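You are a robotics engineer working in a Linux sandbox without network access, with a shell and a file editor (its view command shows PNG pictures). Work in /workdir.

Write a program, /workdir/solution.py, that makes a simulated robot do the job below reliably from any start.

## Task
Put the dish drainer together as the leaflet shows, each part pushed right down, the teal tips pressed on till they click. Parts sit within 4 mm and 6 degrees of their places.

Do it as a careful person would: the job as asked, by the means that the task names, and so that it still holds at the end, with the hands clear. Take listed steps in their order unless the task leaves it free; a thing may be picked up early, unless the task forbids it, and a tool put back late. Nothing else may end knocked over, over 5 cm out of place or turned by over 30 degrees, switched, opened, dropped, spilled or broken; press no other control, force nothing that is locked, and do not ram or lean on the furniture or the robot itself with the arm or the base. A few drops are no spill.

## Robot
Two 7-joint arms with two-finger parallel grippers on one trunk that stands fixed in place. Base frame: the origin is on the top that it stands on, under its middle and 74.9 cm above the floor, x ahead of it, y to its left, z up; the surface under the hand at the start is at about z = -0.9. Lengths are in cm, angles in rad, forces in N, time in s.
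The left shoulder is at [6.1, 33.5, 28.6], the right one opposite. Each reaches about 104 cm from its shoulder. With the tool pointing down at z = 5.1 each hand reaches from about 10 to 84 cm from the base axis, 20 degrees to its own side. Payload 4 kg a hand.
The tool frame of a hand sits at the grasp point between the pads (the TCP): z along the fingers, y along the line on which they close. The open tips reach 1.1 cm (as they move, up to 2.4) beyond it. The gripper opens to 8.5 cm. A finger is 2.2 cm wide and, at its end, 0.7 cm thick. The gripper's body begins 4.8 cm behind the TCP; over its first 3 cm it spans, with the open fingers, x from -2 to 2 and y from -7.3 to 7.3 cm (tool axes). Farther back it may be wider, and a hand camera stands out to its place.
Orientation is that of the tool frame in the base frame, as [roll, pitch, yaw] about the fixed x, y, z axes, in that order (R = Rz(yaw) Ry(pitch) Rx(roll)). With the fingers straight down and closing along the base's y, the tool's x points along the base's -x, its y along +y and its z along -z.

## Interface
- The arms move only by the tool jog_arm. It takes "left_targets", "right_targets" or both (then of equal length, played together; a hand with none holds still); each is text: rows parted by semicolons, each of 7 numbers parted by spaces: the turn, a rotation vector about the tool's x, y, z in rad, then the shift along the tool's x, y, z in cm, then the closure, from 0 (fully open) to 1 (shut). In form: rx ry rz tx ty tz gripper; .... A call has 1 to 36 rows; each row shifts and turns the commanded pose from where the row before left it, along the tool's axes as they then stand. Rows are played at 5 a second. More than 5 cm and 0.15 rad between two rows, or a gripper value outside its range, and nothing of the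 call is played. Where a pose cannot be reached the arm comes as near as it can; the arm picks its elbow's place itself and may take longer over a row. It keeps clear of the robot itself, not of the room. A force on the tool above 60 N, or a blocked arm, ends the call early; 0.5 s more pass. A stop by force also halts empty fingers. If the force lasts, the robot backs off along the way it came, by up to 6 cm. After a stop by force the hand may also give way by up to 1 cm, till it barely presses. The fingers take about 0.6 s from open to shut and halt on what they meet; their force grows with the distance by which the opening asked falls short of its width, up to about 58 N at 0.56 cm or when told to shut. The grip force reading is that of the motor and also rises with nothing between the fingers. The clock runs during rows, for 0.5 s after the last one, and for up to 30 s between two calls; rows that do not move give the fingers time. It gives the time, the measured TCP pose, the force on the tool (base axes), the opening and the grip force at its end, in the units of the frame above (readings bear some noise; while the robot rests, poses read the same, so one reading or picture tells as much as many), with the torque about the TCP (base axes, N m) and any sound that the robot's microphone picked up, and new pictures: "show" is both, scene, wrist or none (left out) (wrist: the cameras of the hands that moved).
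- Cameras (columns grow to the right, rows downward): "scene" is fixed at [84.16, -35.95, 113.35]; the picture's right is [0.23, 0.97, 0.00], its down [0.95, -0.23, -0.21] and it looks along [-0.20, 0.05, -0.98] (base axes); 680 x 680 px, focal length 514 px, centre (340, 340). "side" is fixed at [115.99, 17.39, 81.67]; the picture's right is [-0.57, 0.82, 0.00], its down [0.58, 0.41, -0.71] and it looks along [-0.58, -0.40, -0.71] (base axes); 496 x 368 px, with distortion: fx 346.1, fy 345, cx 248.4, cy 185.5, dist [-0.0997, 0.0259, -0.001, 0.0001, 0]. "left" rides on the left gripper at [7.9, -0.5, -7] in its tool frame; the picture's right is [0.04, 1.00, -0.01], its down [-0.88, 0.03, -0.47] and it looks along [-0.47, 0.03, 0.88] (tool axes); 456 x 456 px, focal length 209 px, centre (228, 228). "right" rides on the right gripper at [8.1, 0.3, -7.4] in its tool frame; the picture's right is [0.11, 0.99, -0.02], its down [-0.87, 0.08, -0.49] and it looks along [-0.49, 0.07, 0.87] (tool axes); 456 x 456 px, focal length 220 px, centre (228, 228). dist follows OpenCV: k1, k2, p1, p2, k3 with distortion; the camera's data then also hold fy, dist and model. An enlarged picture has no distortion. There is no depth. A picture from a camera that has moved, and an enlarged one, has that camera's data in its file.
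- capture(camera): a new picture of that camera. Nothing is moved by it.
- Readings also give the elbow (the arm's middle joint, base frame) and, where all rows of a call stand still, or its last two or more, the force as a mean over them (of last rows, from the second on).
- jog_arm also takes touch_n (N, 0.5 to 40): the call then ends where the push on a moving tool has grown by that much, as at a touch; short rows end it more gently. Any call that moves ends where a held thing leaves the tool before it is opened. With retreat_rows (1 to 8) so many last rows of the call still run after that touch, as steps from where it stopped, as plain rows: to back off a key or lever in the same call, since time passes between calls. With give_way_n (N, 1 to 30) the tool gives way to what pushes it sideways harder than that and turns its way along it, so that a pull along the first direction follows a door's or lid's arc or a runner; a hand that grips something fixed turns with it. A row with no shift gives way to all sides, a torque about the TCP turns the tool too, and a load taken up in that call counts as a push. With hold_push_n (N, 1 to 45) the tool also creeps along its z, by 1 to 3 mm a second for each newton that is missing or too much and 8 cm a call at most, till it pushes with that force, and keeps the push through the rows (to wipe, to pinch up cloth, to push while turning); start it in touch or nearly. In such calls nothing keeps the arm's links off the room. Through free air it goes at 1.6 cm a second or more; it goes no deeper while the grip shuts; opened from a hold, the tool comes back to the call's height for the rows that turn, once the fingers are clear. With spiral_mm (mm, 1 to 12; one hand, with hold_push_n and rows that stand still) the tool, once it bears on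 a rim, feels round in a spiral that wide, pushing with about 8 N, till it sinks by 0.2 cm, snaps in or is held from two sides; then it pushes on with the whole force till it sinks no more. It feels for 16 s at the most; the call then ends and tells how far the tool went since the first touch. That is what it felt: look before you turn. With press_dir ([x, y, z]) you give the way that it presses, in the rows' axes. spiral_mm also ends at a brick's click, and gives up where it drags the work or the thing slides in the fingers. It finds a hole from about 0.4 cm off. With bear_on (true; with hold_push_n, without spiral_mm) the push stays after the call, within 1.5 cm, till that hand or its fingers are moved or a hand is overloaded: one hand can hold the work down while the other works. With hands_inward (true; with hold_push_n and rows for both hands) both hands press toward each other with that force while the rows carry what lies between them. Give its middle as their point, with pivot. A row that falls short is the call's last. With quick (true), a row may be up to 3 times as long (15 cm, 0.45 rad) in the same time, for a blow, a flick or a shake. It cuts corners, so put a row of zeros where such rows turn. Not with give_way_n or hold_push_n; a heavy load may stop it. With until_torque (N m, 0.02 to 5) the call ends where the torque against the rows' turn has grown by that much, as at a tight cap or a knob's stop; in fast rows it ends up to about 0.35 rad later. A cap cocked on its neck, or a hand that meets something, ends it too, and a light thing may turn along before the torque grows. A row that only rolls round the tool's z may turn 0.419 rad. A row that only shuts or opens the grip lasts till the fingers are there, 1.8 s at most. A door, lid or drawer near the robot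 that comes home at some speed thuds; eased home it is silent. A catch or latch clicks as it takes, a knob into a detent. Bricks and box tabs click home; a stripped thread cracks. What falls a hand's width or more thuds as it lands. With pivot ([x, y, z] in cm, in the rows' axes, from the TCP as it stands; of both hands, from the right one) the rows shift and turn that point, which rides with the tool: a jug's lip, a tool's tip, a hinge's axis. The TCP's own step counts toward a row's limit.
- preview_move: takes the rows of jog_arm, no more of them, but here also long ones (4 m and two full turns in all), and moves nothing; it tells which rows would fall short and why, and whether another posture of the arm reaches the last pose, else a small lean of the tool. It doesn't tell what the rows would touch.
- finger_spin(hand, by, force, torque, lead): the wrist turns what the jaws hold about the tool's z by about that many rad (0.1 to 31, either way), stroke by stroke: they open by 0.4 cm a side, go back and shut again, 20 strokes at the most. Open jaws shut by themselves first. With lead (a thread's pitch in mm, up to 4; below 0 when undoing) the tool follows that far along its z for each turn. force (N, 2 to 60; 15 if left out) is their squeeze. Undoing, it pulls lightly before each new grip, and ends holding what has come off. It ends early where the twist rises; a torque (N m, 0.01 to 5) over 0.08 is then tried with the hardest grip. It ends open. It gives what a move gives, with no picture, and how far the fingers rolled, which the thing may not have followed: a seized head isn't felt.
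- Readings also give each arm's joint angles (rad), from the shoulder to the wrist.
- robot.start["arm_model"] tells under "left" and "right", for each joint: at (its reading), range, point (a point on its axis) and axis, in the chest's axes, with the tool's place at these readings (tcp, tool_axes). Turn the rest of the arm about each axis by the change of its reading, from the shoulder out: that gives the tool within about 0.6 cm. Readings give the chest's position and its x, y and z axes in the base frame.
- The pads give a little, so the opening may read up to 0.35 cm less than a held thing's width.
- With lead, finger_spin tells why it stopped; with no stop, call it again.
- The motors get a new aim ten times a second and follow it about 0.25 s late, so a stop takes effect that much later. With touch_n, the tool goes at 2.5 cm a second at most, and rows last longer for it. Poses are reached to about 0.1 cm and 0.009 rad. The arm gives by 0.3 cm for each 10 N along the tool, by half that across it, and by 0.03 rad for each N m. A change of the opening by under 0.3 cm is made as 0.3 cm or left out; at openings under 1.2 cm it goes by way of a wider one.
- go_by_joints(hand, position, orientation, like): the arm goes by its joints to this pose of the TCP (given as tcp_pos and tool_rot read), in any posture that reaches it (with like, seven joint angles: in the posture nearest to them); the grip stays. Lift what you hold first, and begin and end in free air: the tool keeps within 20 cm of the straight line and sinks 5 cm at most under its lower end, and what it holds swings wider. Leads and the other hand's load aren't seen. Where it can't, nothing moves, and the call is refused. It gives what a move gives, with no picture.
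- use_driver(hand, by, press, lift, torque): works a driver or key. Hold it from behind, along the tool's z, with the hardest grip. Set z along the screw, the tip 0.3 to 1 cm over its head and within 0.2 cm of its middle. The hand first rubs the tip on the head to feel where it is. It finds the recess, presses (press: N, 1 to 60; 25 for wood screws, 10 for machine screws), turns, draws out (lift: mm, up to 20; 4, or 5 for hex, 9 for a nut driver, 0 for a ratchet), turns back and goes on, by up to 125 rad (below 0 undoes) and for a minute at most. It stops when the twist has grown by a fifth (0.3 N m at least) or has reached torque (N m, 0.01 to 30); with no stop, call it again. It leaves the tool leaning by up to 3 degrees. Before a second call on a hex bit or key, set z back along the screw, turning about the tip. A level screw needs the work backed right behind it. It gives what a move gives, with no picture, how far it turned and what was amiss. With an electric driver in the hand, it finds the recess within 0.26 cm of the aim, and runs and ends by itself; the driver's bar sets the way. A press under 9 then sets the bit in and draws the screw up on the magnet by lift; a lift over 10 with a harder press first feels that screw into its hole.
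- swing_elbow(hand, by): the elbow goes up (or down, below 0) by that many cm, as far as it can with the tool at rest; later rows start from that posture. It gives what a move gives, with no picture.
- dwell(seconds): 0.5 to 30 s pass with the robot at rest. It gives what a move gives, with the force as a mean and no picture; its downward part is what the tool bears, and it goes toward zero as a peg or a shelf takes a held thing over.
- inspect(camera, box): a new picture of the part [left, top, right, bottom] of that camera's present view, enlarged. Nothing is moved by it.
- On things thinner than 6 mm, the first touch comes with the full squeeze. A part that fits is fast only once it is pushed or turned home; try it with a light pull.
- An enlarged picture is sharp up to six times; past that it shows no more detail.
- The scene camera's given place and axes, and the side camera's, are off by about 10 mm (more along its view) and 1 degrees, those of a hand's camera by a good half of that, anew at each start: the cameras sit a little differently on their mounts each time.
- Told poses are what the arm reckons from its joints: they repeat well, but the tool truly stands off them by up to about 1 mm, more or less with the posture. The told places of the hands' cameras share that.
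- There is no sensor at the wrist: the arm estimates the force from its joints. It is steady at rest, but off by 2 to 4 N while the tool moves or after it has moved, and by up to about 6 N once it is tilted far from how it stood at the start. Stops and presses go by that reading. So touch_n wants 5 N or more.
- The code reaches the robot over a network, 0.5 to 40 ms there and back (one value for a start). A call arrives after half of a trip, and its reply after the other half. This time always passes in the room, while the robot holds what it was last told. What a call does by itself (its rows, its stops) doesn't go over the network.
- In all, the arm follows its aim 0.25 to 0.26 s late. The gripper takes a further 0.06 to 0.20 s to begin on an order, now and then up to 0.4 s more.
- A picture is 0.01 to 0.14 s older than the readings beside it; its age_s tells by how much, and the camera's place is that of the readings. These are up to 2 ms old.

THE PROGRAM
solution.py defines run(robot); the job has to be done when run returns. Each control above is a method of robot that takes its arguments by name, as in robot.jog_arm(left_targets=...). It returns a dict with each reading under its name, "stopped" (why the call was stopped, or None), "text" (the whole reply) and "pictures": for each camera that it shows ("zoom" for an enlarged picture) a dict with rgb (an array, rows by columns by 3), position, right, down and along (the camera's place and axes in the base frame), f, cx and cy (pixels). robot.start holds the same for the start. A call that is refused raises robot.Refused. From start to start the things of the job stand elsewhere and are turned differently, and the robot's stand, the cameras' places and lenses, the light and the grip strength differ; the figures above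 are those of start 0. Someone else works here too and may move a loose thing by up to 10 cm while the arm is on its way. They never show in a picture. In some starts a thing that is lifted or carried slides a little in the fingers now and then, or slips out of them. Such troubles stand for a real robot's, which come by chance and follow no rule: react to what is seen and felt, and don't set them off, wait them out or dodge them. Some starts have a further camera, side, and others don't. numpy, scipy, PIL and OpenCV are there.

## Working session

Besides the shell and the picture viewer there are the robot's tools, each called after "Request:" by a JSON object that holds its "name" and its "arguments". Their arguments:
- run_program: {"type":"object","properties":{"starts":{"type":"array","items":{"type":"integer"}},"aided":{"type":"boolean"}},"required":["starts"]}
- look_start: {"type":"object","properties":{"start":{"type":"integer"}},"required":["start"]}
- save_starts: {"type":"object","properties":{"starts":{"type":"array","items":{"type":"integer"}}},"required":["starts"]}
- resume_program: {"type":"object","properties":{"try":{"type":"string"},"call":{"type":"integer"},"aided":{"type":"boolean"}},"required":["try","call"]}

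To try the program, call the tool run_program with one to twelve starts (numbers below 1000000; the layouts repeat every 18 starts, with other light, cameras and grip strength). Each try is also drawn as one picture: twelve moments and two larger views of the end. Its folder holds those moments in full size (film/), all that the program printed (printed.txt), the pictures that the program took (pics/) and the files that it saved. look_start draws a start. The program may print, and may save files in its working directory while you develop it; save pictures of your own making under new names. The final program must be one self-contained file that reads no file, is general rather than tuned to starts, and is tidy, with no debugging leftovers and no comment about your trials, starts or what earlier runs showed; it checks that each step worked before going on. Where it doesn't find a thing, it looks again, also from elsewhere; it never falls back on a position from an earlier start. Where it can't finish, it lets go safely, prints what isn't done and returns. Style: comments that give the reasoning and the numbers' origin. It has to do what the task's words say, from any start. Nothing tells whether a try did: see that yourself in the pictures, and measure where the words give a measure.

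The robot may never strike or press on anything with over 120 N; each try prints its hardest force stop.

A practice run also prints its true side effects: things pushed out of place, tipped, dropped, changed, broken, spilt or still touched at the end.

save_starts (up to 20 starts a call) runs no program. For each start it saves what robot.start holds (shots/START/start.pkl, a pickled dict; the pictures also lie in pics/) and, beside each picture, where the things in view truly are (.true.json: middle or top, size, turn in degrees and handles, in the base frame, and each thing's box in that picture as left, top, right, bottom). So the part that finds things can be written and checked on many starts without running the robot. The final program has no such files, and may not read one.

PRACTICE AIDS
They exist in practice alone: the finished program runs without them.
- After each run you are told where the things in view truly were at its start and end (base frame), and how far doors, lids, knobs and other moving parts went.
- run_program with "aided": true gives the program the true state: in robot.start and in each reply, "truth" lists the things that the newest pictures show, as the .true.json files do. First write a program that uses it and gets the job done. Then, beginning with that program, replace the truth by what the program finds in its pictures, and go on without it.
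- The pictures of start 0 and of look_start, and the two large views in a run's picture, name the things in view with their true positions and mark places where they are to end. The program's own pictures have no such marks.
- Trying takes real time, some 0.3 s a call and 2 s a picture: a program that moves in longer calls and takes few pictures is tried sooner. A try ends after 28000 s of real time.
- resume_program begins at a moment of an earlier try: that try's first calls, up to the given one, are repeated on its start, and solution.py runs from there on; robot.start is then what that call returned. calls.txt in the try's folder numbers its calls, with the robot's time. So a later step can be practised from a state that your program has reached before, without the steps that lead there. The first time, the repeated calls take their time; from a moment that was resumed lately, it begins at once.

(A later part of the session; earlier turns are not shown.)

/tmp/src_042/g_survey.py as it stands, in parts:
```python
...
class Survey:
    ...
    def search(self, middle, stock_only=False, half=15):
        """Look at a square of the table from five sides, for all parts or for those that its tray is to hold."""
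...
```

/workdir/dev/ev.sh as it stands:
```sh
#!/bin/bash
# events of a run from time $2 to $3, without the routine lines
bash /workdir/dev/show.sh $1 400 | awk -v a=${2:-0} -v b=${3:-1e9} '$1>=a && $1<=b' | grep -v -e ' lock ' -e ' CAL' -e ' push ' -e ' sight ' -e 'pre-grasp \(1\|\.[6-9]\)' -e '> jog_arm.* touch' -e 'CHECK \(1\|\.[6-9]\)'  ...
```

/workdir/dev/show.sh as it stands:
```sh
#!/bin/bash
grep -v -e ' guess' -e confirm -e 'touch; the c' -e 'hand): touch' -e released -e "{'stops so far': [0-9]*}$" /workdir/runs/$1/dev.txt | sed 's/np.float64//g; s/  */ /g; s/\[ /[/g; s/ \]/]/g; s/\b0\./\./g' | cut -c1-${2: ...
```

```bash
cd /workdir && cat src/g_survey*
```

```text
# --------------------------------------------------------------------------
# Surveying the table with the hand cameras.
# --------------------------------------------------------------------------

OVER_LEAFLET = 32.0     # a TCP height that clears the standing leaflet (26 cm) and all else
OVER_KIT = 13.0         # the height above the table that clears the parts on the trays and the fitted ones

MOUNT_ERROR = np.repeat([0.8, 0.012], 3)    # the hand cameras' stated error
FOUND, SURE = 0.5, 0.72     # the shares of its edges that a thing has to show: at least, and to leave no doubt

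# Camera stations round a target: cm outward, cm to the left, twist of the hand, height.
# Calibration needs both twists to tell the mount from the base's place, and several heights for the scale.
CALIBRATION_STATIONS = [(-8, 0, 0.0, 50), (2, 0, -1.3, 36), (16, 0, 0.0, 40), (2, 0, 1.3, 36), (6, 0, 0.0, 25)]
SEARCH_STATIONS = [(0, 24, 0.8, 41), (20, 0, 0.0, 41), (0, -24, -0.8, 41), (-14, 0, 0.0, 43), (0, 0, 0.0, 41)]


def settling(thing, across=0.5, up=0.003, tilt=1e-4, yaw=0.1):
    """The leeway of a thing that stays on its support. Only the divider can rock, in its stand."""
    if thing.kind == "divider" and tilt_of(thing.frame) < 0.2:
        return np.array([across, across, up, 0.1 * across, tilt, yaw]), pose(UP)
    return leeway(across, up, tilt, yaw, pose((0, 0, HEIGHT.get(thing.kind, 0) / 2), thing.frame[:3, :3].T))


def showing(thing):
    """Wood on a table of any colour shows fewer of its edges than the parts do, and so does a rounded tip."""
    return 0.6 if thing.kind in TRAYS else 0.94 if thing.kind == "tip" else 1.0


class Survey:
    """Takes the cameras round the table to fill the scene and to keep it true."""

    def __init__(self, rig):
        self.rig, self.scene = rig, rig.scene
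        self.fresh = False  # whether nothing has been taken since the last recount
        self.fruitless = 0  # how many recounts have ended with a part missing

    # ---- Getting about

    @staticmethod
    def home(arm):
        """Out to the arm's own side, clear of the work and of the other arm."""
        side = np.sign(arm.shoulder[1])
        return pointing_down(arm.shoulder + [28, side * 26, 11], side * 0.75)

    def park(self, arm):
        """Send an arm home, and undo any twist that its joints have gathered."""
        if length(arm.aim[:3, 3] - self.home(arm)[:3, 3]) > 2:
            arm.travel(self.home(arm), OVER_LEAFLET + 6)     # with room for a held part
        if abs(wrap(arm.joints[[2, 4]])).max() > 0.4:
            arm.unwind(self.home(arm))

    def views_from(self, arm, stations, points, finest):
        """Look at some points from stations round them."""
        self.park(self.rig.other(arm))
        target, views = (points.min(0) + points.max(0)) / 2, []
        for outward, left, twist, height in stations:
            eye = np.append(target[:2], height) + apply(turned(z=arm.bearing(target)), [outward, left, 0])
            for _ in range(3):
                tool = arm.within_reach(arm.looking_at(target, eye, arm.bearing(eye) + twist))
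                eye = apply(tool, self.scene.brackets[arm.side][:3, 3])
            over_target = max(length(end[:2, 3] - target[:2]) for end in (arm.aim, tool)) < 12
            arm.travel(tool, 0 if over_target else OVER_LEAFLET, opening=WIDE)
            views = self.rig.look(arm.side, points, 2.0, finest) + views    # the last, central station leads
        return views

    # ---- The base, the cameras and the trays

    def begin(self):
        """Find the base, calibrate both cameras on it, then find the trays and what stands on them."""
        rig, scene = self.rig, self.scene
        for arm in rig.arms.values():
            arm.move(arm.within_reach(raised(arm.aim, 42 - arm.aim[2, 3])), opening=WIDE)
        lookouts = {side: [] for side in rig.arms}
        for ahead, aside in ((45, 22), (52, 35), (35, 16)):
            for side, arm in rig.arms.items():
                arm.unwind(pointing_down((ahead, aside * np.sign(arm.shoulder[1]), 44), 0, 0.3))
            latest = {side: rig.look(side, finest=0.13) for side in rig.arms}
            for side in rig.arms:
                lookouts[side] += latest[side]
            if self.find_base(latest):
                break
        else:
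            raise Trouble("the drainer's base was not found")
        self.calibrate()
        self.find_trays(lookouts.values())
        trays, scene.things = scene.all("peg tray") + scene.all("hoop tray"), [scene.base]
        for tray in trays:      # each is found anew from close by, where its sockets show better
            self.search(tray.frame[:3, 3], stock_only=True)
        if any(map(self.missing, KIT)):
            self.recount(scene.base.frame[:3, 3])

    def find_base(self, lookouts):
        """Seek the base in each camera's views by itself, as the cameras do not yet agree."""
        guesses = []
        for views in lookouts.values():
            planes = Planes(views, (52, 0), np.array([36, 56]))
            guesses += [(*planes.flat_guesses("base", scale, -0.5)[0], scale, views)
                        for scale in np.arange(0.88, 1.12, 0.03)]
        for _, frame, self.scene.scale, views in sorted(guesses, key=lambda guess: -guess[0])[:3]:
            base = Thing("base", frame)
            share, _ = self.scene.fit({base: leeway(1, 0.3, 0.02, 0.05)}, views, FROM_GUESS, scale=True)[base]
            D("base guess", round(share, 2), self.scene.scale, frame[:3, 3], yaw_of(frame))
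            if share > FOUND:
                base.frame = pose(base.frame[:3, 3], (0, 0, yaw_of(base.frame)))
                self.scene.things.append(base)
                return True
        return False

    def calibrate(self):
        """Find how each camera truly sits, and the kit's scale, from views of the level base."""
        rig, scene, base = self.rig, self.scene, self.scene.base
        for arm in rig.arms.values():
            views = self.views_from(arm, CALIBRATION_STATIONS, scene.balls([base], 5)[:, :3], 0.06)
            stations = [list(group) for _, group in itertools.groupby(views, lambda view: view.station)]
            views = [view for station in stations if self.lock_on(station) for view in station]
            free, mount = {base: leeway(2, 2, 1e-4, 0.05)}, (arm.side, MOUNT_ERROR)
            scene.fit(free, views, FROM_NEAR[2:], 0.03, mount, scale=True)
            D("CAL0", scene.scale * 30, base.frame[:3, 3], scene.mounts[arm.side][:3, 3], turn_of(scene.mounts[arm.side]))
            # The finger tips in the picture tie the camera to the place that matters most.
            pads = Thing("pads", np.eye(4))
            pads.hand = arm.side
            views += rig.look(arm.side, SHAPES["pads"].at(arm.tool).skin(2)[:, :3])
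            result = scene.fit(free | {pads: None}, views, FROM_NEAR, 0.03, mount, scale=True)
            D("CAL1", scene.scale * 30, base.frame[:3, 3], scene.mounts[arm.side][:3, 3], turn_of(scene.mounts[arm.side]), np.array(list(result.values()))[:, 0], len(views))
            if result[base][0] < 0.7:
                raise Trouble(f"the {arm.side} camera could not be calibrated")
            self.park(arm)

    def lock_on(self, views):
        """Turn and shift a camera station until the base that it sees falls on the known one."""
        scene, base = self.scene, self.scene.base
        yaws = yaw_of(base.frame) + np.arange(-0.06, 0.07, 0.02)
        planes = Planes(views, base.frame[:3, 3], 24)
        guesses = [planes.flat_guesses("base", scene.scale, scene.table + step, yaws)[0] for step in (-1.5, 0, 1.5)]
        seen = Thing("base", max(guesses, key=lambda guess: guess[0])[1])
        scene.things.remove(base)
        share, _ = scene.fit({seen: leeway(1, 1, 0.02, 0.05)}, views, FROM_GUESS)[seen]
        scene.things.append(base)
        for view in views:
            view.shift = inverse(view.frame) @ base.frame @ inverse(seen.frame) @ view.frame
        D("lock", round(share, 2), views[0].shift[:3, 3])
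        return share > 0.7

    def follow_base(self, views):
        """Fit the base to these views, seeking it round its last place if it has been moved."""
        scene, base, last = self.scene, self.scene.base, self.scene.base.frame

        def fit_from(frame):
            scene.put(base, frame)
            for view in views:
                view.shift = np.eye(4)
            return scene.fit({base: leeway(0.5, 0.02, 1e-4, 0.03)}, views, FROM_GUESS, sway=0.1)[base][0]

        if fit_from(last) > SURE:
            return True
        yaws, guesses = yaw_of(last) + np.arange(-0.9, 0.9, 0.03), [last]
        for _, group in itertools.groupby(views, lambda view: view.camera):
            planes = Planes(list(group), last[:3, 3], 32)
            guesses += [frame for _, frame in planes.flat_guesses("base", scene.scale, scene.table, yaws, 3)]
        share = fit_from(max(guesses, key=fit_from))
        D("  BASE refound", share, (base.frame - last)[:3, 3], yaw_of(base.frame) - yaw_of(last))
        if share < FOUND:
            scene.put(base, last)
        return share >= FOUND

    def find_trays(self, lookouts):
        """A tray only tells where to look first and what is in the fingers' way.

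        The two differ by their sockets alone, so each is tried as either, and the better fit wins.
        """
        scene, fits = self.scene, []
        for views in lookouts:
            planes = Planes(views, views[0].eye, 52)
            fits += [self.fit_standing(kind, frame, views) for kind in filter(self.missing, TRAYS)
                     for _, frame in planes.flat_guesses(kind, scene.scale, scene.table, count=2)]
        for fit in sorted(fits, key=lambda fit: -evidence(fit[0] / showing(fit[2]), fit[1])):
            D("   tray", fit[2].kind, round(fit[0], 2), fit[1], fit[2].frame[:2, 3], round(yaw_of(fit[2].frame), 2))
            self.admit(*fit, FOUND)

    # ---- The parts

    def missing(self, kind):
        return KIT.get(kind, 1) - len(self.scene.all(kind))

    def credible(self, share, count, thing, least):
        """Whether such a thing is missing, and this one shows enough of its edges, has room and rests."""
        enough = 80 if thing.kind == "tip" else 150     # a third of what five stations show of a free one
        return (self.missing(thing.kind) and thing not in self.scene.things and share > least * showing(thing)
                and count >= enough and self.scene.overlap(thing) < 0.25 and self.scene.supported(thing))

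    def admit(self, share, count, thing, least):
        """Add a credible thing to the scene; chance edges give an evidence of up to 30."""
        if self.credible(share, count, thing, least) and evidence(share / showing(thing), count) > 35:
            D("  FOUND" if tilt_of(thing.frame) > 0.1 or least < SURE and thing.kind in KIT else "  confirm", thing.kind, round(share, 2), count, thing.frame[:3, 3], "up", thing.frame[2, :3])
            self.scene.things.append(thing)

    def recount(self, spot):
        """Search round a spot, then ever farther afield, until every part is accounted for."""
        def by_distance(points):
            return sorted(points, key=lambda point: length(point - spot))

        flats = by_distance(thing.frame[:3, 3] for thing in self.scene.all(*FLAT_KINDS))
        ring = [spot + apply(turned(z=angle), [26, 0, 0]) for angle in np.arange(6) * np.pi / 3]
        table = by_distance(point for point in np.mgrid[24:77:26, -65:66:26, 0:1].reshape(3, -1).T)
        # After two searches of the whole table in vain, a third would show nothing new.
        queue, searched = [spot] + [*flats[:2], *ring, *flats[2:], *table] * (self.fruitless < 2), []
        while queue and (not searched or any(map(self.missing, KIT))):
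            middle = np.clip(queue.pop(0), [22, -75, 0], [80, 75, 0])   # off the trunk, and within reach
            if all(length(middle - other) > 9 for other in searched):
                searched.append(middle)
                fits = [fit for fit in self.search(middle) if self.credible(*fit, FOUND)]
                if fits:    # most doubtful ones are shadows, but the likeliest is next looked at squarely
                    queue.insert(0, self.scene.centre(max(fits, key=lambda fit: evidence(*fit[:2]))[2]))
        self.fresh, self.fruitless = True, self.fruitless + any(map(self.missing, KIT))

    def search(self, middle, stock_only=False, half=15):
        """Look at a square of the table from five sides, for all parts or for those that its tray is to hold."""
        busy = {thing.hand for thing in self.scene.things}
        arm = next(arm for arm in self.rig.nearest(middle) if arm.side not in busy)
        corners = np.array(list(itertools.product((-half, half), (-half, half), (0, 8))))
        corners = np.append(middle[:2], self.scene.table) + apply(turned(z=arm.bearing(middle)), corners)
        views = self.views_from(arm, SEARCH_STATIONS, corners, 0.07)
        D("SEARCH", middle[:2].round(3).tolist(), min(v.n for v in views), len(views))
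        self.review(views, middle, half)
        planes = Planes(views, middle, half + 6)
        stock = [kind for tray in self.scene.all(*TRAYS) if planes.holds(tray.frame[:3, 3])
                 for kind in KIT if ("hoop" in kind) == ("hoop" in tray.kind)]
        return self.find_parts(views, planes, stock if stock_only else KIT)

    def review(self, views, middle, half):
        """Bring the known things round a middle up to date, and forget those that are gone."""
        scene, free = self.scene, {}
        if length(scene.base.frame[:2, 3] - middle[:2]) < half + 10 and self.follow_base(views):
            free[scene.base] = None
        for thing in scene.all(*TRAYS) + scene.loose():
            if length(thing.frame[:2, 3] - middle[:2]) < 1.4 * half:
                last = thing.frame
                share, count = scene.locate(thing, settling(thing), views)
                if share > FOUND * showing(thing) and count >= 40:
                    free[thing] = settling(thing)
                elif count >= 40:
                    D("  gone?", thing.kind, round(share, 2), count, last[:3, 3])
                    scene.things.remove(thing)
                else:
                    thing.frame = last
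        scene.fit(free, views, FROM_NEAR, sway=0.05)
        self.find_trays([views])

    def find_parts(self, views, planes, kinds):
        """Add the missing parts that clearly show. Returns all fits, for those that only may."""
        scene, standing, fallen = self.scene, [], []
        for place in scene.places:
            if (place.kind in kinds and self.missing(place.kind) and place.tried and not place.part
                    and planes.holds(place.frame(scene)[:3, 3])):
                standing.append(self.fit_seated(Thing(place.kind, place.frame(scene)), place, views))
                self.admit(*standing[-1], SURE)
        for kind in filter(self.missing, kinds):
            for frame in planes.standing_guesses(kind, scene.scale, scene.table + TRAY_FLOOR * scene.scale):
                if self.missing(kind):
                    standing.append(self.fit_standing(kind, frame, views))
                    self.admit(*standing[-1], SURE)
        for kind in filter(self.missing, kinds):
            fits = [self.fit_fallen(kind, frame, views) for frame in planes.fallen_guesses(kind, scene, 10)]
            for fit in sorted(fits, key=lambda fit: -evidence(*fit[:2])):
                D("   fallen", kind, round(fit[0], 2), fit[1], (fit[2].frame @ scene.middle(kind))[:3, 3], "up", fit[2].frame[2, :3], "overlap %.2f gap %.2f" % (scene.overlap(fit[2]), scene.above_floor(fit[2])))
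                self.admit(*fit, SURE)
            fallen += fits
        for fit in sorted(standing, key=lambda fit: -fit[0]):     # these may have lost their feet in a shadow
            self.admit(*fit, (FOUND + SURE) / 2)
        return standing + fallen

    def fit_standing(self, kind, guess, views):
        """Fit an upright thing from a guess, if there is room for it. Returns share, count, thing."""
        thing = Thing(kind, guess)
        return *(self.scene.locate(thing, settling(thing), views) if self.scene.overlap(thing) < 0.6 else (0, 0)), thing

    def fit_seated(self, part, place, views):
        """Fit a part that is in its place, if perhaps not right down. Returns share, count, part."""
        scene, fits = self.scene, []
        if place.on:
            place.on.part.frame = place.on.frame(scene, place.on.part.frame)
        around = {place.host(scene): leeway(0.03, 0.02, 0.008, 0.02), scene.base: leeway(0.3, 0.05, 1e-4, 0.01)}
        scene.fit(around, views, FROM_NEAR, sway=0.1)
        for height in np.arange(0, max(place.depth, 1.1) + 0.1, 0.55):
            tilt = 0.02 if "hoop" in part.kind else 0.008   # hoops rock in their sockets
            if height > max(place.depth - 1, 0):            # and at the mouth any part may sit askew
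                tilt = 0.12 if part.kind == "tip" else 0.05
            part.frame, play = raised(place.frame(scene, part.frame), height), leeway(0.08, 0.15, tilt, 0.008)
            share, count = scene.fit({part: play}, views, FROM_NEAR[1:3], hunt=[part])[part]
            fits.append((evidence(share - 0.06 * min(height, 1), count), part.frame, play))
        _, part.frame, play = max(fits, key=lambda fit: fit[0])
        return *scene.fit(around | {part: play}, views, FROM_NEAR[1:], sway=0.1)[part], part

    def fit_fallen(self, kind, guess, views):
        """Fit a part from a rough guess that leaves open which end is which. Returns share, count, part."""
        scene, middle = self.scene, self.scene.middle(kind)
        if kind == "tip":       # it can rest on either end, on its side, or on its bevel
            turns = [turned(), turned(x=np.pi)] + [turned(z=k * np.pi / 4) @ turned(x=tilt)
                                                   for k in range(8) for tilt in (np.pi / 2, 2.45)]
            starts = [pose((guess @ middle)[:3, 3]) @ turn @ inverse(middle) for turn in turns]
        else:
            ways = {"holder": 4, "divider": 2, "peg": 2}.get(kind, 1)
            starts = [guess @ about(middle, turned(x=2 * np.pi * k / ways)) for k in range(ways)]
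        play, fits = 0.2 if kind == "tip" else 0.08, []
        for _ in range(3):      # a guess can be farther off than one hunt goes
            for part in (Thing(kind, frame) for frame in starts):
                part.frame = raised(part.frame, max(0, -scene.above_floor(part)))
                fits.append((*scene.locate(part, leeway(0.4, 0.4, play, play, middle), views), part))
            share, count, part = max(fits, key=lambda fit: evidence(*fit[:2]) if fit[1] > 50 else -np.inf)
            starts = [part.frame] if 0.35 < share < 0.9 else []

        # Most parts come to rest flat on a floor, which gives their tilt and height more exactly.
        up = part.frame[2, :3]
        if kind in ROUND_KINDS:     # spun so that its x axis is level
            part.frame, up = part.frame @ turned(z=-np.arctan2(up[0], up[1])), np.array([0, length(up[:2]), up[2]])
        face = np.sign(up) * (abs(up) == abs(up).max())
        if face @ up > np.cos(2 * play) and abs(scene.above_floor(part)) < 0.5:
            levelling = turned(*unit(np.cross(face, up)) * np.arccos(min(face @ up, 1)))
            flat = Thing(kind, part.frame @ about(middle, levelling))
            flat.frame = raised(flat.frame, -scene.above_floor(flat))
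            fit = scene.locate(flat, settling(flat, 0.2), views)
            if fit[0] > share - 0.06:
                return max(fit[0], share), fit[1], flat
        return share, count, part

    def free_spot(self, arm):
        """The plainest patch of table, 20 cm wide, between an arm and the tray on its side."""
        scene, side = self.scene, np.sign(arm.shoulder[1])
        middle = np.array([max(scene.base.frame[0, 3] - 22, 28), scene.base.frame[1, 3] + 40 * side, scene.table])
        self.park(self.rig.other(arm))
        eye = np.append(middle[:2], OVER_LEAFLET + 16)
        arm.travel(arm.within_reach(arm.looking_at(middle, eye, arm.bearing(middle))), OVER_LEAFLET + 6)
        planes = Planes(self.rig.look(arm.side), middle, 26)
        layers = np.array([planes.slice(feature, scene.table) for feature in ("blue", "teal")])
        bare = np.nanmedian(layers[:, 80:-80, 80:-80], (1, 2), keepdims=True)
        odd = np.nan_to_num(abs(layers - bare), nan=0.1).sum(0)
        known = scene.balls([thing for thing in scene.things if not thing.hand], 2)[:, :2]
        marks = planes.corner + np.argwhere(ndimage.uniform_filter(odd, 10).T[::10, ::10] > 0.4) * 10 * CELL
        scene.clutter[arm.side] = [(*mark, scene.table + height, 1.5) for mark in marks
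                                   if length(known - mark).min() > 3 for height in (4, 7)]
        odd, taken = ndimage.uniform_filter(odd, int(20 / CELL)), np.r_[known, marks]

        def cost(spot):
            x, y = ((spot[:2] - planes.corner) / CELL).astype(int)
            return (odd[y, x] + 0.004 * length(spot - middle) + 0.05 * max(0, 10 - length(taken - spot[:2]).min())
                    + 0.015 * max(0, 36 - length(spot[:2] - arm.shoulder[:2]))
                    + 0.03 * max(0, 38 - abs(spot[1] - scene.base.frame[1, 3])))    # toward the leaflet

        spot = min((middle + [x, y, 0] for x in range(-10, 15, 2) for y in range(-8, 15, 2)), key=cost)
        D("  SPOT", arm.side, spot, round(cost(spot), 2))
        return spot
```

```bash
cd /workdir && cat > dev/t21.py <<'EOF'
import glob,re,sys,collections
import numpy as np
out=collections.defaultdict(list)
for d in sorted(glob.glob('/workdir/runs/'+sys.argv[1])):
    try: L=open(d+'/dev.txt').read().splitlines()
    except: continue
    for l in L:
        m=re.search(r'CHECK ([\d.]+) 0 \[(.*?)\] tilt ([\d.]+) (.*?) base',l)
        if m:
            v=[float(x) for x in m.group(2).replace(',',' ').split()]
            out[m.group(4)].append((v[2]+float(m.group(3)),d[-8:]))
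for k,v in out.items():
    a=np.array([x[0] for x in v])
    print(k,len(a),'mean %.3f sd %.3f'%(np.median(a),1.48*np.median(abs(a-np.median(a)))),[(round(x[0],2),x[1][-2:]) for x in sorted(v)[-12:]])
EOF
cd dev; grep CHECK ../runs/042_start68/dev.txt | head -5 | cut -c1-200; python3 t21.py '042*'; python3 t21.py '033*'
```

```text
 280.9 #185   CHECK 0.96 0 [-0.032 -0.005  0.035] tilt 0.009 low hoop base [55.163  6.329 -0.47 ]
 324.2 #222   CHECK 0.97 0 [ 0.004  0.017 -0.002] tilt 0.005 low hoop base [55.123  6.275 -0.462]
 366.4 #257   CHECK 0.97 0 [ 0.001 -0.005  0.063] tilt 0.018 low hoop base [55.064  6.236 -0.507]
 404.1 #292   CHECK 0.99 0 [-0.009  0.019 -0.005] tilt 0.018 tall hoop base [55.066  6.213 -0.539]
 519.6 #367   CHECK 0.98 0 [-0.031  0.008 -0.021] tilt 0.007 tall hoop base [55.115  6.149 -0.561]
low hoop 60 mean 0.014 sd 0.016 [(0.04, '68'), (0.05, '65'), (0.05, '64'), (0.06, '61'), (0.06, '64'), (0.07, '60'), (0.07, '65'), (0.07, '69'), (0.08, '68'), (0.08, '64'), (0.11, '64'), (0.15, '64')]
tall hoop 60 mean 0.020 sd 0.024 [(0.04, '61'), (0.04, '64'), (0.05, '64'), (0.05, '59'), (0.05, '59'), (0.06, '68'), (0.12, '65'), (0.13, '64'), (0.16, '65'), (0.16, '68'), (0.17, '64'), (0.19, '68')]
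holder 20 mean -0.038 sd 0.027 [(-0.04, '64'), (-0.04, '63'), (-0.04, '66'), (-0.04, '69'), (-0.03, '63'), (-0.03, '65'), (-0.03, '64'), (-0.02, '69'), (-0.02, '68'), (-0.02, '61'), (-0.0, '59'), (-0.0, '60')]
divider 22 mean 0.054 sd 0.019 [(0.05, '61'), (0.05, '67'), (0.06, '64'), (0.06, '60'), (0.06, '69'), (0.07, '67'), (0.08, '66'), (0.09, '60'), (0.11, '59'), (0.12, '59'), (7.38, '64'), (7.42, '64')]
peg 46 mean -0.025 sd 0.038 [(0.0, '68'), (0.01, '64'), (0.02, '64'), (0.02, '69'), (0.09, '60'), (0.15, '67'), (0.21, '67'), (0.22, '67'), (0.81, '67'), (0.88, '67'), (0.91, '59'), (0.99, '59')]
tip 94 mean 0.004 sd 0.047 [(0.27, '66'), (0.29, '66'), (0.3, '66'), (0.3, '60'), (0.34, '66'), (0.35, '60'), (0.41, '59'), (0.42, '59'), (0.5, '59'), (0.58, '59'), (0.82, '59'), (0.85, '59')]
low hoop 54 mean 0.021 sd 0.036 [(0.07, '53'), (0.07, '55'), (0.09, '55'), (0.1, '55'), (0.1, '54'), (0.12, '56'), (0.12, '56'), (0.13, '55'), (0.13, '55'), (0.14, '57'), (0.15, '55'), (0.17, '57')]
tall hoop 54 mean 0.013 sd 0.028 [(0.04, '55'), (0.04, '54'), (0.04, '58'), (0.04, '50'), (0.04, '55'), (0.04, '52'), (0.05, '54'), (0.05, '57'), (0.05, '57'), (0.06, '55'), (0.13, '57'), (0.14, '57')]
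holder 18 mean -0.058 sd 0.023 [(-0.06, '51'), (-0.06, '53'), (-0.06, '55'), (-0.06, '58'), (-0.06, '50'), (-0.05, '52'), (-0.04, '51'), (-0.03, '50'), (-0.02, '57'), (-0.01, '56'), (-0.0, '54'), (-0.0, '55')]
divider 17 mean 0.057 sd 0.030 [(0.05, '55'), (0.06, '52'), (0.06, '50'), (0.06, '54'), (0.06, '56'), (0.07, '50'), (0.07, '57'), (0.07, '51'), (0.12, '54'), (0.16, '52'), (0.19, '58'), (0.23, '58')]
peg 38 mean -0.009 sd 0.050 [(0.02, '57'), (0.02, '50'), (0.03, '52'), (0.03, '51'), (0.03, '55'), (0.03, '52'), (0.03, '51'), (0.04, '51'), (0.05, '56'), (0.07, '54'), (0.91, '54'), (0.92, '54')]
tip 78 mean -0.011 sd 0.070 [(0.35, '52'), (0.37, '52'), (0.39, '52'), (0.41, '48'), (0.41, '52'), (0.46, '56'), (0.49, '56'), (0.58, '48'), (0.86, '48'), (0.87, '48'), (1.09, '48'), (1.59, '48')]
```

```bash
cd /workdir && cat src/f_robot.py
```

```text
# --------------------------------------------------------------------------
# The robot: arms, paths and cameras.
# --------------------------------------------------------------------------

WIDE = 8.5              # the gripper's full opening
UPPER_ARM, FOREARM, WRIST_TO_TCP = 42.1, 31.4, 30.95    # from the arm model
ARM_FOLD, ARM_REACH = 27.0, 71.0    # shoulder to wrist, 2.5 cm short of what the elbow allows
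JOINT_STIFFNESS = np.array([970.0] * 4 + [420.0] * 3)   # N m / rad, from how the tool gives under a push
AXIAL_GIVE = 0.03       # cm / N along the tool, as stated for the robot
TOUCH = 9.0             # N; the force reading is off by up to 4 N either way in motion
ROW_SHIFT, ROW_TURN, ROWS_A_CALL = 4.5, 0.14, 36    # a little under jog_arm's limits


class Trouble(Exception):
    """A step did not go as planned."""


class OutOfReach(Trouble):
    """An arm fell short of a pose in its present posture."""


def pointing_down(place, yaw, lean=0.0, roll=0.0):
    """A tool pose with the camera toward yaw; lean swings the finger tips to the camera's side."""
    return pose(place, (0, 0, yaw)) @ turned(x=np.pi) @ turned(y=lean) @ turned(x=roll)


def upright(tool, height):
    return pointing_down((*tool[:2, 3], height), yaw_of(tool))


class Arm:
    """One arm: what it can reach, and its moves, given as poses in the base frame."""

    def __init__(self, rig, side, model, chest):
        self.rig, self.side = rig, side
        self.zero, self.limits = np.array(model["at"]), np.array(model["range"])
        self.points = apply(chest, model["point"])
        self.axes = unit(np.array(model["axis"]) @ chest[:3, :3].T)
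        self.zero_tool = chest @ pose(model["tcp"], Rotation.from_matrix(np.array(model["tool_axes"]).T).as_matrix())
        self.shoulder = np.append(self.points[0, :2], self.points[1, 2])
        self.asked_opening, self.push = min(self.opening, WIDE), 0.0
        # Rows add to the commanded pose, which is not told. It is kept here as the running
        # mean of the readings, each of which scatters round it by some 0.4 mm.
        self.aim, self.readings_in_aim = self.tool, 1

    def reading(self, name):
        return self.rig.state[f"{self.side}_{name}"]

    @property
    def tool(self):
        return pose(self.reading("tcp_pos"), Rotation.from_euler("xyz", self.reading("tool_rot")).as_matrix())

    @property
    def joints(self):
        return np.array(self.reading("joint angles"))

    @property
    def opening(self):
        return self.reading("gripper_width")

    # ---- Kinematics

    def chain(self, joints):
        """The tool's pose and each joint's point and axis at these angles."""
        frame, points, axes = np.eye(4), [], []
        for point, axis, change in zip(self.points, self.axes, joints - self.zero):
            points.append(apply(frame, point))
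            axes.append(frame[:3, :3] @ axis)
            turn = cv2.Rodrigues(axis * change)[0]
            frame = frame @ pose(point - turn @ point, turn)
        return frame @ self.zero_tool, np.array(points), np.array(axes)

    def slope(self, joints):
        """The tool's pose, and how it shifts (m) and turns for each radian of each joint."""
        tool, points, axes = self.chain(joints)
        return tool, np.r_[np.cross(axes, tool[:3, 3] - points).T / 100, axes.T]

    def bearing(self, place):
        return np.arctan2(*(np.asarray(place)[1::-1] - self.shoulder[1::-1]))

    def twist(self, tool):
        """The camera's yaw off straight outward; the last joint is about mid-range at 0."""
        return wrap(yaw_of(tool) - self.bearing(tool[:3, 3]))

    def stretch(self, tool):
        return length(apply(tool, [0, 0, -WRIST_TO_TCP]) - self.shoulder)

    def reaches(self, tool):
        """Whether no joint is near its end, and the upper arm rises enough to pass over a leaflet."""
        if abs(self.twist(tool)) > 2.6 or length((self.within_reach(tool) - tool)[:3, 3]) > 0.15:
            return False
        joints = self.upright_posture(tool)
        return joints[1] < 1.2 and (abs(joints[4:]) < self.limits[4:, 1] - 0.15).all()

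    def within_reach(self, tool):
        """The pose, shifted level toward or away from the shoulder if the arm needs that."""
        *level, height = apply(tool, [0, 0, -WRIST_TO_TCP]) - self.shoulder
        nearest, farthest = np.sqrt(np.maximum(np.square([ARM_FOLD, ARM_REACH]) - height ** 2, 24 ** 2))
        level, outward = np.array(level), unit(tool[:2, 3] - self.shoulder[:2])
        shift = outward * max(nearest - level @ outward, 0) - unit(level) * max(length(level) - farthest, 0)
        return pose((*shift, 0)) @ tool

    def upright_posture(self, tool):
        """The joint angles for a pose, with the elbow straight up and the forearm least rolled."""
        wrist = apply(tool, [0, 0, -WRIST_TO_TCP])
        span, bearing, links = self.stretch(tool), self.bearing(wrist), np.array([UPPER_ARM, FOREARM])
        corners = np.arccos(np.clip((links ** 2 + span ** 2 - links[::-1] ** 2) / (2 * links * span), -1, 1))
        upper, fore = np.arccos((wrist - self.shoulder)[2] / span) + corners * [-1, 1]      # from the vertical
        hand = turned(y=-fore) @ turned(z=-bearing) @ tool
        roll = wrap(2 * np.arctan2(hand[1, 2], hand[0, 2])) / 2
        hand, sense = turned(z=-roll) @ hand, np.sign(self.axes[0, 2])     # the arms are mirror images
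        return np.array([sense * bearing, upper, 0, fore - upper, -sense * roll,
                         np.arctan2(hand[0, 2], hand[2, 2]), sense * np.arctan2(hand[1, 0], -hand[1, 1])])

    def sag(self, joints):
        """How much higher the elbow could stand with the hand where it is."""
        shoulder, elbow, wrist = self.chain(joints)[1][[1, 3, 5]]
        line = unit(wrist - shoulder)
        spoke = elbow - shoulder - (elbow - shoulder) @ line * line
        return length(spoke) * length(line[:2]) - spoke[2]

    def postures(self, path, joints=None):
        """The joint angles along a path; like the controller, by the least joint motion."""
        joints, out = self.joints if joints is None else joints, []
        for goal in path:
            for _ in range(3):
                tool, slope = self.slope(joints)
                miss = np.r_[(goal[:3, 3] - tool[:3, 3]) / 100, turn_of(goal @ inverse(tool))]
                joints = joints + slope.T @ np.linalg.solve(slope @ slope.T + 1e-5 * np.eye(6), miss)
            out.append(joints)
        return np.array(out)

    def skeleton(self, joints):
        """Points along the arm, from the shoulder to the finger tips and out to the camera."""
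        tool, points, _ = self.chain(joints)
        corners = [points[1], points[3], points[5], tool[:3, 3], apply(tool, [7, 0, -10])]
        return np.concatenate([np.linspace(a, b, 7) for a, b in zip(corners, corners[1:])])

    def path(self, goals, start=None, pace=ROW_SHIFT):
        """Poses one row apart through the goals. Yaw turns the way round that the last joint allows."""
        poses, here = [], self.aim if start is None else start
        for goal in goals:
            spin = (self.twist(goal) + self.bearing(goal[:3, 3])) - (self.twist(here) + self.bearing(here[:3, 3]))
            if abs(wrap(spin)) < 0.2:
                spin = wrap(spin)
            rest = turn_of(inverse(here) @ turned(z=-spin) @ goal)
            shift = goal[:3, 3] - here[:3, 3]
            count = int(np.ceil(max(length(shift) / pace, (abs(spin) + length(rest)) / ROW_TURN, 1e-6)))
            poses += [pose(here[:3, 3] + share * shift, (turned(z=share * spin) @ here @ turned(*share * rest))[:3, :3])
                      for share in np.arange(1, count + 1) / count]
            here = goal
        return poses

    # ---- Motion

    def play(self, poses, **options):
        """Command the poses, one a row. Returns why that was stopped, or None."""
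        steps = [inverse(a) @ b for a, b in zip([self.aim] + poses, poses)]
        rows = [" ".join(f"{v:.5f}" for v in (*turn_of(step), *step[:3, 3], 1 - self.asked_opening / WIDE))
                for step in steps]
        self.aim = poses[-1]
        for first in range(0, len(rows), ROWS_A_CALL):
            targets = {f"{self.side}_targets": "; ".join(rows[first:first + ROWS_A_CALL])}
            stopped = self.rig.call("jog_arm", **targets, **options)["stopped"]
            if stopped:
                self.aim, self.readings_in_aim = self.tool, 0
                return stopped
        return None

    def move(self, *goals, opening=None, pace=ROW_SHIFT, rest=0):
        """Go through free air by the goals, then rest for some rows."""
        if opening is not None:
            self.asked_opening = float(np.clip(opening, 0, WIDE))
        poses = self.path(goals or [self.aim], pace=pace)
        poses += poses[-1:] * rest
        while poses:
            # Left to itself the elbow drifts sideways and down on long turns, so these are broken to raise it.
            sags = map(self.sag, self.postures(poses))
            count = next((i for i, sag in enumerate(sags) if i > 5 and sag > 7), len(poses))
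            stopped, poses = self.play(poses[:count]), poses[count:]
            miss = inverse(self.aim) @ self.tool
            self.readings_in_aim = 1 if length(miss[:3, 3]) > 0.25 else min(self.readings_in_aim + 1, 6)
            self.aim = self.aim @ pose(miss[:3, 3] / self.readings_in_aim, turn_of(miss) / self.readings_in_aim)
            if stopped:
                raise Trouble(f"the {self.side} arm {stopped}")
            if length(miss[:3, 3]) > 1.5 or length(turn_of(miss)) > 0.06:
                self.aim, self.readings_in_aim = self.tool, 1
                raise OutOfReach(f"the {self.side} arm did not reach its goal")
            if count > 5 and self.sag(self.joints) > 4:
                D("  SWING", self.side, "%.1f" % self.sag(self.joints), self.joints)
                self.rig.call("swing_elbow", hand=self.side, by=self.sag(self.joints))
                D("  swung", "%.1f" % self.sag(self.joints), self.joints, (self.tool - self.aim)[:3, 3])

    def settle(self, goal):
        """After a stop the commanded pose is unknown: read it off, then go to the goal from there."""
        for _ in range(0 if self.readings_in_aim else 2):
            self.move(goal)

    def lower(self, goal, way=UP, pace=0.5):
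        """Come down a line to a goal or to a touch. Returns by how much the tool stays short.

        Friction in the joints can pass for a touch, so only a second stop at the same spot counts.
        """
        short = np.inf
        while stopped := self.play(self.path([goal], pace=pace), touch_n=TOUCH):
            if "blocked" in stopped:
                raise Trouble(f"the {self.side} arm {stopped}")
            last, short = short, (self.tool - goal)[:3, 3] @ way
            self.aim = pose(short * way) @ goal     # a stop leaves the commanded pose on its line
            if short > last - 0.15 or short < 0.1:
                return min(short, last)
        return (self.tool - goal)[:3, 3] @ way

    def bear(self, force):
        """Push straight down with a force for about a second.

        The joints give like springs, so a plain push would also shove the work sideways by a
        third of the force. The aim is shifted and turned by just what they will give.
        """
        tool, slope = self.slope(self.joints)
        shift, turn = (slope @ (slope[2] / JOINT_STIFFNESS)).reshape(2, 3)
        shift = (100 * shift + AXIAL_GIVE * tool[2, 2] * tool[:3, 2]) * [1, 1, 0]
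        # The push closes about half of its gap in each row, and the rows keep step with it.
        changes = (self.push - force) * np.array([0.4, 0.7, 0.9, 1, 1])
        poses = [pose(self.aim[:3, 3] + by * shift, (turned(*by * turn) @ self.aim)[:3, :3]) for by in changes]
        stopped = self.play(poses, hold_push_n=max(force, 1), press_dir=(-self.aim[2, :3]).tolist())
        self.push = 0 if stopped else force
        self.aim, self.readings_in_aim = raised(self.aim, self.tool[2, 3] - self.aim[2, 3]), 0

    def ease(self):
        """Take all push off, so that nothing springs away when it is let go."""
        for _ in range(2):
            if self.push or self.reading("force")[2] > 2.5:
                self.bear(0)
        self.move(raised(self.aim, 0.1))    # the last newton, which the controller has to keep

    def travel(self, goal, height, **settings):
        """Go up to a height if below it, across with the hand upright, and down to the goal."""
        over = [self.within_reach(upright(end, height)) for end in (self.aim, goal) if end[2, 3] < height - 0.5]
        try:
            self.move(*over, goal, rest=1, **settings)
        except OutOfReach:      # a joint has wound up; going by the joints may sink by 5 cm
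            if self.aim[2, 3] < height - 0.5:
                self.unwind(self.within_reach(upright(self.aim, height + 5)))
            self.unwind(self.within_reach(upright(goal, max(height + 5, goal[2, 3]))))
            self.move(goal, rest=1)

    def grip(self, opening):
        self.asked_opening = float(np.clip(opening, 0, WIDE))
        self.play([self.aim] * 2)

    def unwind(self, tool):
        """Go to a pose by the joints, ending with the elbow up and the wrist untwisted."""
        reply = self.rig.call("go_by_joints", hand=self.side, position=tool[:3, 3].tolist(),
                              orientation=Rotation.from_matrix(tool[:3, :3]).as_euler("xyz").tolist(),
                              like=self.upright_posture(tool).tolist())
        self.aim, self.readings_in_aim = self.tool, 1
        if reply["stopped"]:
            raise Trouble(f"the {self.side} arm stopped: {reply['stopped']}")

    # ---- Looking

    def looking_at(self, target, eye, yaw):
        """The tool pose that puts the camera at eye and has the target clear of the fingers."""
        bracket = self.rig.scene.brackets[self.side]
        way = apply(turned(z=-yaw), unit(np.asarray(target) - eye))
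        # The camera itself looks 0.5 rad toward the fingers; the free part of its picture is
        # centred 0.2 rad short of that. Sideways its wide angle covers half of the slant.
        lean = np.clip(np.arctan2(way[0], -way[2]) + 0.3, -0.55, 0.75)
        tool = pointing_down((0, 0, 0), yaw, lean, 0.5 * np.arcsin(way[1]))
        return pose(eye - apply(tool, bracket[:3, 3])) @ tool


class Rig:
    """The robot with its latest readings."""

    def __init__(self, robot, scene):
        self.robot, self.scene, self.state = robot, scene, dict(robot.start)
        chest = pose(self.state["chest position"])
        self.arms = {side: Arm(self, side, robot.start["arm_model"][side], chest) for side in ("left", "right")}
        self.lenses = {side: View(robot.start["pictures"][side], side, scene.mounts, None, None) for side in self.arms}
        self.last_views = {}
        self.clicks = 0     # how many the microphone has picked up
        for side, arm in self.arms.items():
            scene.brackets[side] = inverse(arm.tool) @ self.lenses[side].told

    def other(self, arm):
        return self.arms["left" if arm.side == "right" else "right"]

    def nearest(self, point):
        """Both arms, the one nearer to a point first."""
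        return sorted(self.arms.values(), key=lambda arm: length(point - arm.shoulder))

    def frame_of(self, thing):
        return self.arms[thing.hand].tool @ thing.frame if thing.hand else thing.frame

    def call(self, name, **arguments):
        """Use one of the robot's controls, and note what it reports."""
        try:
            reply = getattr(self.robot, name)(**arguments)
        except self.robot.Refused as refusal:
            raise Trouble(f"{name} was refused: {refusal}") from refusal
        self.state.update(reply)
        self.clicks += any(sound in str(reply.get("heard")) for sound in ("snap", "click"))
        return reply

    def shape(self):
        """Both arms as they stand, a millimetre stouter, to tell what they hide."""
        shapes = []
        for side, arm in self.arms.items():
            _, points, _ = arm.chain(arm.joints)
            shapes += [self.scene.hand(side, arm.opening).at(arm.tool),
                       Shape.of([rod(points[a], points[b], 6, ROUGH) for a, b in ((1, 3), (3, 5))])]
        whole = Shape.joined(shapes)
        whole.half = whole.half + 0.1
        return whole

    def lens(self, camera):
        """The camera's whole field as it now stands."""
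        self.lenses[camera].told = self.arms[camera].tool @ self.scene.brackets[camera]
        return self.lenses[camera]

    def sees(self, camera, point):
        """Whether a point is well within a camera's field, with no part of the robot close before it."""
        lens = self.lens(camera)
        ring = point + 6 * np.array([[0, 0, 0], [1, 0, 0], [-1, 0, 0], [0, 1, 0], [0, -1, 0], [0, 0, 2]])
        own_hand = self.scene.hand(camera, self.arms[camera].opening).at(self.arms[camera].tool)
        hidden = own_hand.cast(lens.eye, unit(ring - lens.eye))[0] >= 0
        return bool(lens.holds(lens.project(ring), 10).all() and not hidden.any())

    def look(self, camera, points=None, margin=1.0, finest=None):
        """Enlarged views that hold the points (or the whole field).

        With finest, the part is split into tiles till a pixel spans no more than that many cm.
        """
        lens = self.lens(camera)
        size = np.array(lens.rgb.shape[1::-1], float)
        low, high, depth = np.zeros(2), size, 50.0
        if points is not None:
            depths = apply(inverse(lens.frame), points)[:, 2]
            if depths.min() < 1:
                return []
            pixels, depth = lens.project(points), np.median(depths)
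            low = np.maximum(pixels.min(0) - margin * lens.f / depth, 0)
            high = np.minimum(pixels.max(0) + margin * lens.f / depth, size)
            if (high - low).min() < 4:
                return []
        side = min((high - low).max(), size.min())
        if finest:
            side /= np.ceil(side * depth / lens.f / size.min() / finest)
        counts = np.ceil((high - low) / side - 0.01).astype(int)
        side = np.clip(side * 1.04, size.max() / 6, size.min())     # sharp up to six times
        views, tools, robot = [], {name: arm.tool for name, arm in self.arms.items()}, self.shape()
        for tile in np.ndindex(*counts):
            corner = np.clip(low + (high - low) * (np.array(tile) + 0.5) / counts - side / 2, 0, size - side)
            reply = self.call("inspect", camera=camera, box=[int(v) for v in (*corner, *corner + side)])
            views.append(View(reply["pictures"]["zoom"], camera, self.scene.mounts, tools, robot))
        last = self.last_views.get(camera)
        for view in views:
            view.station = camera, self.state["t"]
            if last and abs(view.told - last.told).max() < 0.05:    # the arm has not moved, nor has its error
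                view.shift = last.shift
            self.last_views[camera] = view
        return views
```

```bash
cd /workdir && grep -h "=== TAMP" runs/*/dev.txt | sed 's/.*TAMP [0-9]* //' | sort | uniq -c; grep -l "=== TAMP.*hoop" runs/*/dev.txt; for r in 042_start64 042_start65 042_start68 033_start57 033_start55; do echo $r; grep -E "CHECK.*hoop" runs/$r/dev.txt | cut -c1-80; done
```

```text
      2 divider left
      3 divider right
      1 holder left
      4 low hoop right
      5 peg right
      7 tall hoop right
     15 tip left
     64 tip right
runs/014_start2/dev.txt
runs/016_start18/dev.txt
runs/016_start30/dev.txt
runs/017_start49/dev.txt
runs/018_start19/dev.txt
runs/023_start37/dev.txt
042_start64
 218.2 #163   CHECK 0.94 0 [ 0.011 -0.026  0.049] tilt 0.012 low hoop base [49.1
 260.1 #199   CHECK 0.93 0 [-0.034 -0.018  0.078] tilt 0.006 low hoop base [49.2
 302.8 #235   CHECK 0.96 0 [-0.018 -0.082  0.133] tilt 0.021 low hoop base [49.2
 343.4 #270   CHECK 0.94 0 [0.022 0.016 0.171] tilt 0.002 tall hoop base [49.17 
 384.6 #306   CHECK 0.93 0 [-0.021 -0.051  0.038] tilt 0.005 tall hoop base [49.
 424.5 #340   CHECK 0.98 0 [ 0.016 -0.046  0.004] tilt 0.007 tall hoop base [49.
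1050.5 #858   CHECK 0.92 0 [0.006 0.022 0.02 ] tilt 0.012 tall hoop base [49.164
1050.5 #858   CHECK 0.91 0 [ 0.007 -0.038  0.041] tilt 0.005 tall hoop base [49.
1050.5 #858   CHECK 0.94 0 [-0.08   0.032  0.108] tilt 0.023 tall hoop base [49.
1050.5 #858   CHECK 0.93 0 [-0.067 -0.035  0.099] tilt 0.011 low hoop base [49.1
1050.5 #858   CHECK 0.94 0 [ 0.022 -0.02   0.037] tilt 0.011 low hoop base [49.1
1050.5 #858   CHECK 0.93 0 [-0.02   0.016  0.002] tilt 0.003 low hoop base [49.1
042_start65
 212.6 #159   CHECK 0.98 0 [0.034 0.049 0.028] tilt 0.006 low hoop base [56.15  
 256.1 #195   CHECK 0.96 0 [ 0.011 -0.042  0.038] tilt 0.008 low hoop base [56.1
 310.3 #233   CHECK 0.96 0 [-0.038 -0.003  0.058] tilt 0.011 low hoop base [56.1
 350.3 #268   CHECK 0.97 0 [-0.042  0.006  0.149] tilt 0.008 tall hoop base [56.
 390.2 #304   CHECK 0.94 0 [-0.072  0.016 -0.015] tilt 0.010 tall hoop base [56.
 430.9 #339   CHECK 0.96 0 [-0.1   -0.054  0.02 ] tilt 0.016 tall hoop base [56.
 988.1 #769   CHECK 0.93 0 [-0.001 -0.009  0.028] tilt 0.011 tall hoop base [56.
 988.1 #769   CHECK 0.95 0 [-0.027 -0.035  0.019] tilt 0.013 tall hoop base [56.
 988.1 #769   CHECK 0.92 0 [ 0.066 -0.03   0.102] tilt 0.019 tall hoop base [56.
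 988.1 #769   CHECK 0.95 0 [-0.043 -0.011  0.041] tilt 0.003 low hoop base [56.2
 988.1 #769   CHECK 0.96 0 [ 0.02  -0.032  0.014] tilt 0.007 low hoop base [56.2
 988.1 #769   CHECK 0.95 0 [ 0.012 -0.024  0.015] tilt 0.004 low hoop base [56.2
042_start68
 280.9 #185   CHECK 0.96 0 [-0.032 -0.005  0.035] tilt 0.009 low hoop base [55.1
 324.2 #222   CHECK 0.97 0 [ 0.004  0.017 -0.002] tilt 0.005 low hoop base [55.1
 366.4 #257   CHECK 0.97 0 [ 0.001 -0.005  0.063] tilt 0.018 low hoop base [55.0
 404.1 #292   CHECK 0.99 0 [-0.009  0.019 -0.005] tilt 0.018 tall hoop base [55.
 519.6 #367   CHECK 0.98 0 [-0.031  0.008 -0.021] tilt 0.007 tall hoop base [55.
 718.8 #488   CHECK 0.92 0 [-0.036  0.003  0.183] tilt 0.010 tall hoop base [55.
1355.9 #1014   CHECK 0.94 0 [ 0.094 -0.005  0.144] tilt 0.014 tall hoop base [55
1355.9 #1014   CHECK 0.94 0 [0.009 0.178 0.019] tilt 0.044 tall hoop base [55.01
1355.9 #1014   CHECK 0.95 0 [ 0.035 -0.037  0.015] tilt 0.006 tall hoop base [55
1355.9 #1014   CHECK 0.95 0 [-0.018 -0.016  0.004] tilt 0.006 low hoop base [55.
1355.9 #1014   CHECK 0.94 0 [-0.012 -0.009 -0.   ] tilt 0.004 low hoop base [55.
1355.9 #1014   CHECK 0.95 0 [-0.009 -0.014  0.003] tilt 0.004 low hoop base [55.
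033_start57
 213.9 #159   CHECK 0.97 0 [-0.002 -0.    -0.004] tilt 0.017 low hoop base [56.9
 260.4 #195   CHECK 0.95 0 [-0.029  0.005 -0.017] tilt 0.013 low hoop base [56.9
 305.2 #231   CHECK 0.96 0 [-0.065 -0.037  0.141] tilt 0.030 low hoop base [57.0
 344.0 #267   CHECK 0.95 0 [ 0.009 -0.001  0.007] tilt 0.015 tall hoop base [56.
 383.4 #303   CHECK 0.95 0 [ 0.019 -0.014  0.124] tilt 0.020 tall hoop base [56.
 422.2 #338   CHECK 0.94 0 [-0.034  0.018  0.046] tilt 0.006 tall hoop base [56.
 932.1 #762   CHECK 0.94 0 [-0.056 -0.021  0.038] tilt 0.012 tall hoop base [56.
 932.1 #762   CHECK 0.94 0 [-0.109  0.021  0.113] tilt 0.021 tall hoop base [56.
 932.1 #762   CHECK 0.95 0 [-0.001 -0.014  0.005] tilt 0.006 tall hoop base [56.
 932.1 #762   CHECK 0.96 0 [-0.1   -0.02   0.113] tilt 0.029 low hoop base [56.9
 932.1 #762   CHECK 0.96 0 [-0.014  0.002 -0.002] tilt 0.007 low hoop base [56.9
 932.1 #762   CHECK 0.96 0 [-0.029 -0.02   0.017] tilt 0.018 low hoop base [56.9
033_start55
 216.5 #161   CHECK 0.96 0 [-0.004  0.     0.089] tilt 0.007 low hoop base [49.9
 258.8 #196   CHECK 0.96 0 [-0.08  -0.005  0.103] tilt 0.027 low hoop base [49.9
 299.6 #231   CHECK 0.97 0 [0.019 0.026 0.12 ] tilt 0.014 low hoop base [49.886 
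 338.4 #266   CHECK 0.98 0 [ 0.031 -0.015 -0.005] tilt 0.008 tall hoop base [49.
 377.1 #301   CHECK 0.98 0 [ 0.067 -0.009  0.005] tilt 0.011 tall hoop base [49.
 415.0 #335   CHECK 1.00 0 [ 0.018  0.079 -0.009] tilt 0.015 tall hoop base [49.
 968.0 #786   CHECK 0.93 0 [-0.016  0.071  0.034] tilt 0.006 tall hoop base [49.
 968.0 #786   CHECK 0.92 0 [0.042 0.048 0.055] tilt 0.004 tall hoop base [49.874
 968.0 #786   CHECK 0.94 0 [0.021 0.013 0.032] tilt 0.005 tall hoop base [49.875
 968.0 #786   CHECK 0.94 0 [-0.04   0.017  0.074] tilt 0.018 low hoop base [49.8
 968.0 #786   CHECK 0.94 0 [-0.08  -0.012  0.119] tilt 0.028 low hoop base [49.8
 968.0 #786   CHECK 0.95 0 [-0.033  0.003  0.058] tilt 0.015 low hoop base [49.8
```

```bash
cd /workdir/dev && W=170 bash ev.sh 042_start64 262 345 | grep -E "PLAN|touch|push|ease|CHECK|gripped" | head -40; W=170 bash ev.sh 042_start65 312 352 | grep -E "PLAN|touch|push|ease|CHECK|gripped" | head -20
```

```text
 272.5 #208 gripped .8 of .83 [1.3, -.7, 2.8] [.03 .04 .02]
 289.7 #222 touch .79 [-.03 .03 .78] [2.5, .8, 1.2]
 296.5 #227 ease .0 [-.02 -.12 .12] [3.4, .4, -3.4]
 302.8 #235 === PLAN 3 tall hoop right cost .0 at [53.6 -42.0 .11] lean .00 .00 open 2.4 [. . .74]
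 314.9 #244 gripped .8 of .83 [3.2, .9, 2.7] [.00 .01 -.04]
 331.5 #257 touch -.01 [-.00 .07 -.00] [1.4, -.8, 2.6]
 338.4 #262 ease .0 [.00 -.02 .14] [2.2, -1.2, -.5]
 343.4 #270 === PLAN 4 tall hoop right cost .0 at [53.6 -34.6 .12] lean .00 .00 open 2.4 [. . .74]
 323.0 #242 gripped .81 of .83 [1.9, -.6, 2.9] [-.03 .10 .00]
 338.6 #255 touch -.04 [.01 -.05 -.03] [2.1, -1.5, 1.3]
 345.5 #260 ease .0 [-.01 -.07 .07] [1.3, -1.5, -1.4]
 350.3 #268 === PLAN 4 tall hoop right cost .1 at [67.6 -40.3 -.00] lean .00 .00 open 2.4 [. . .74]
```

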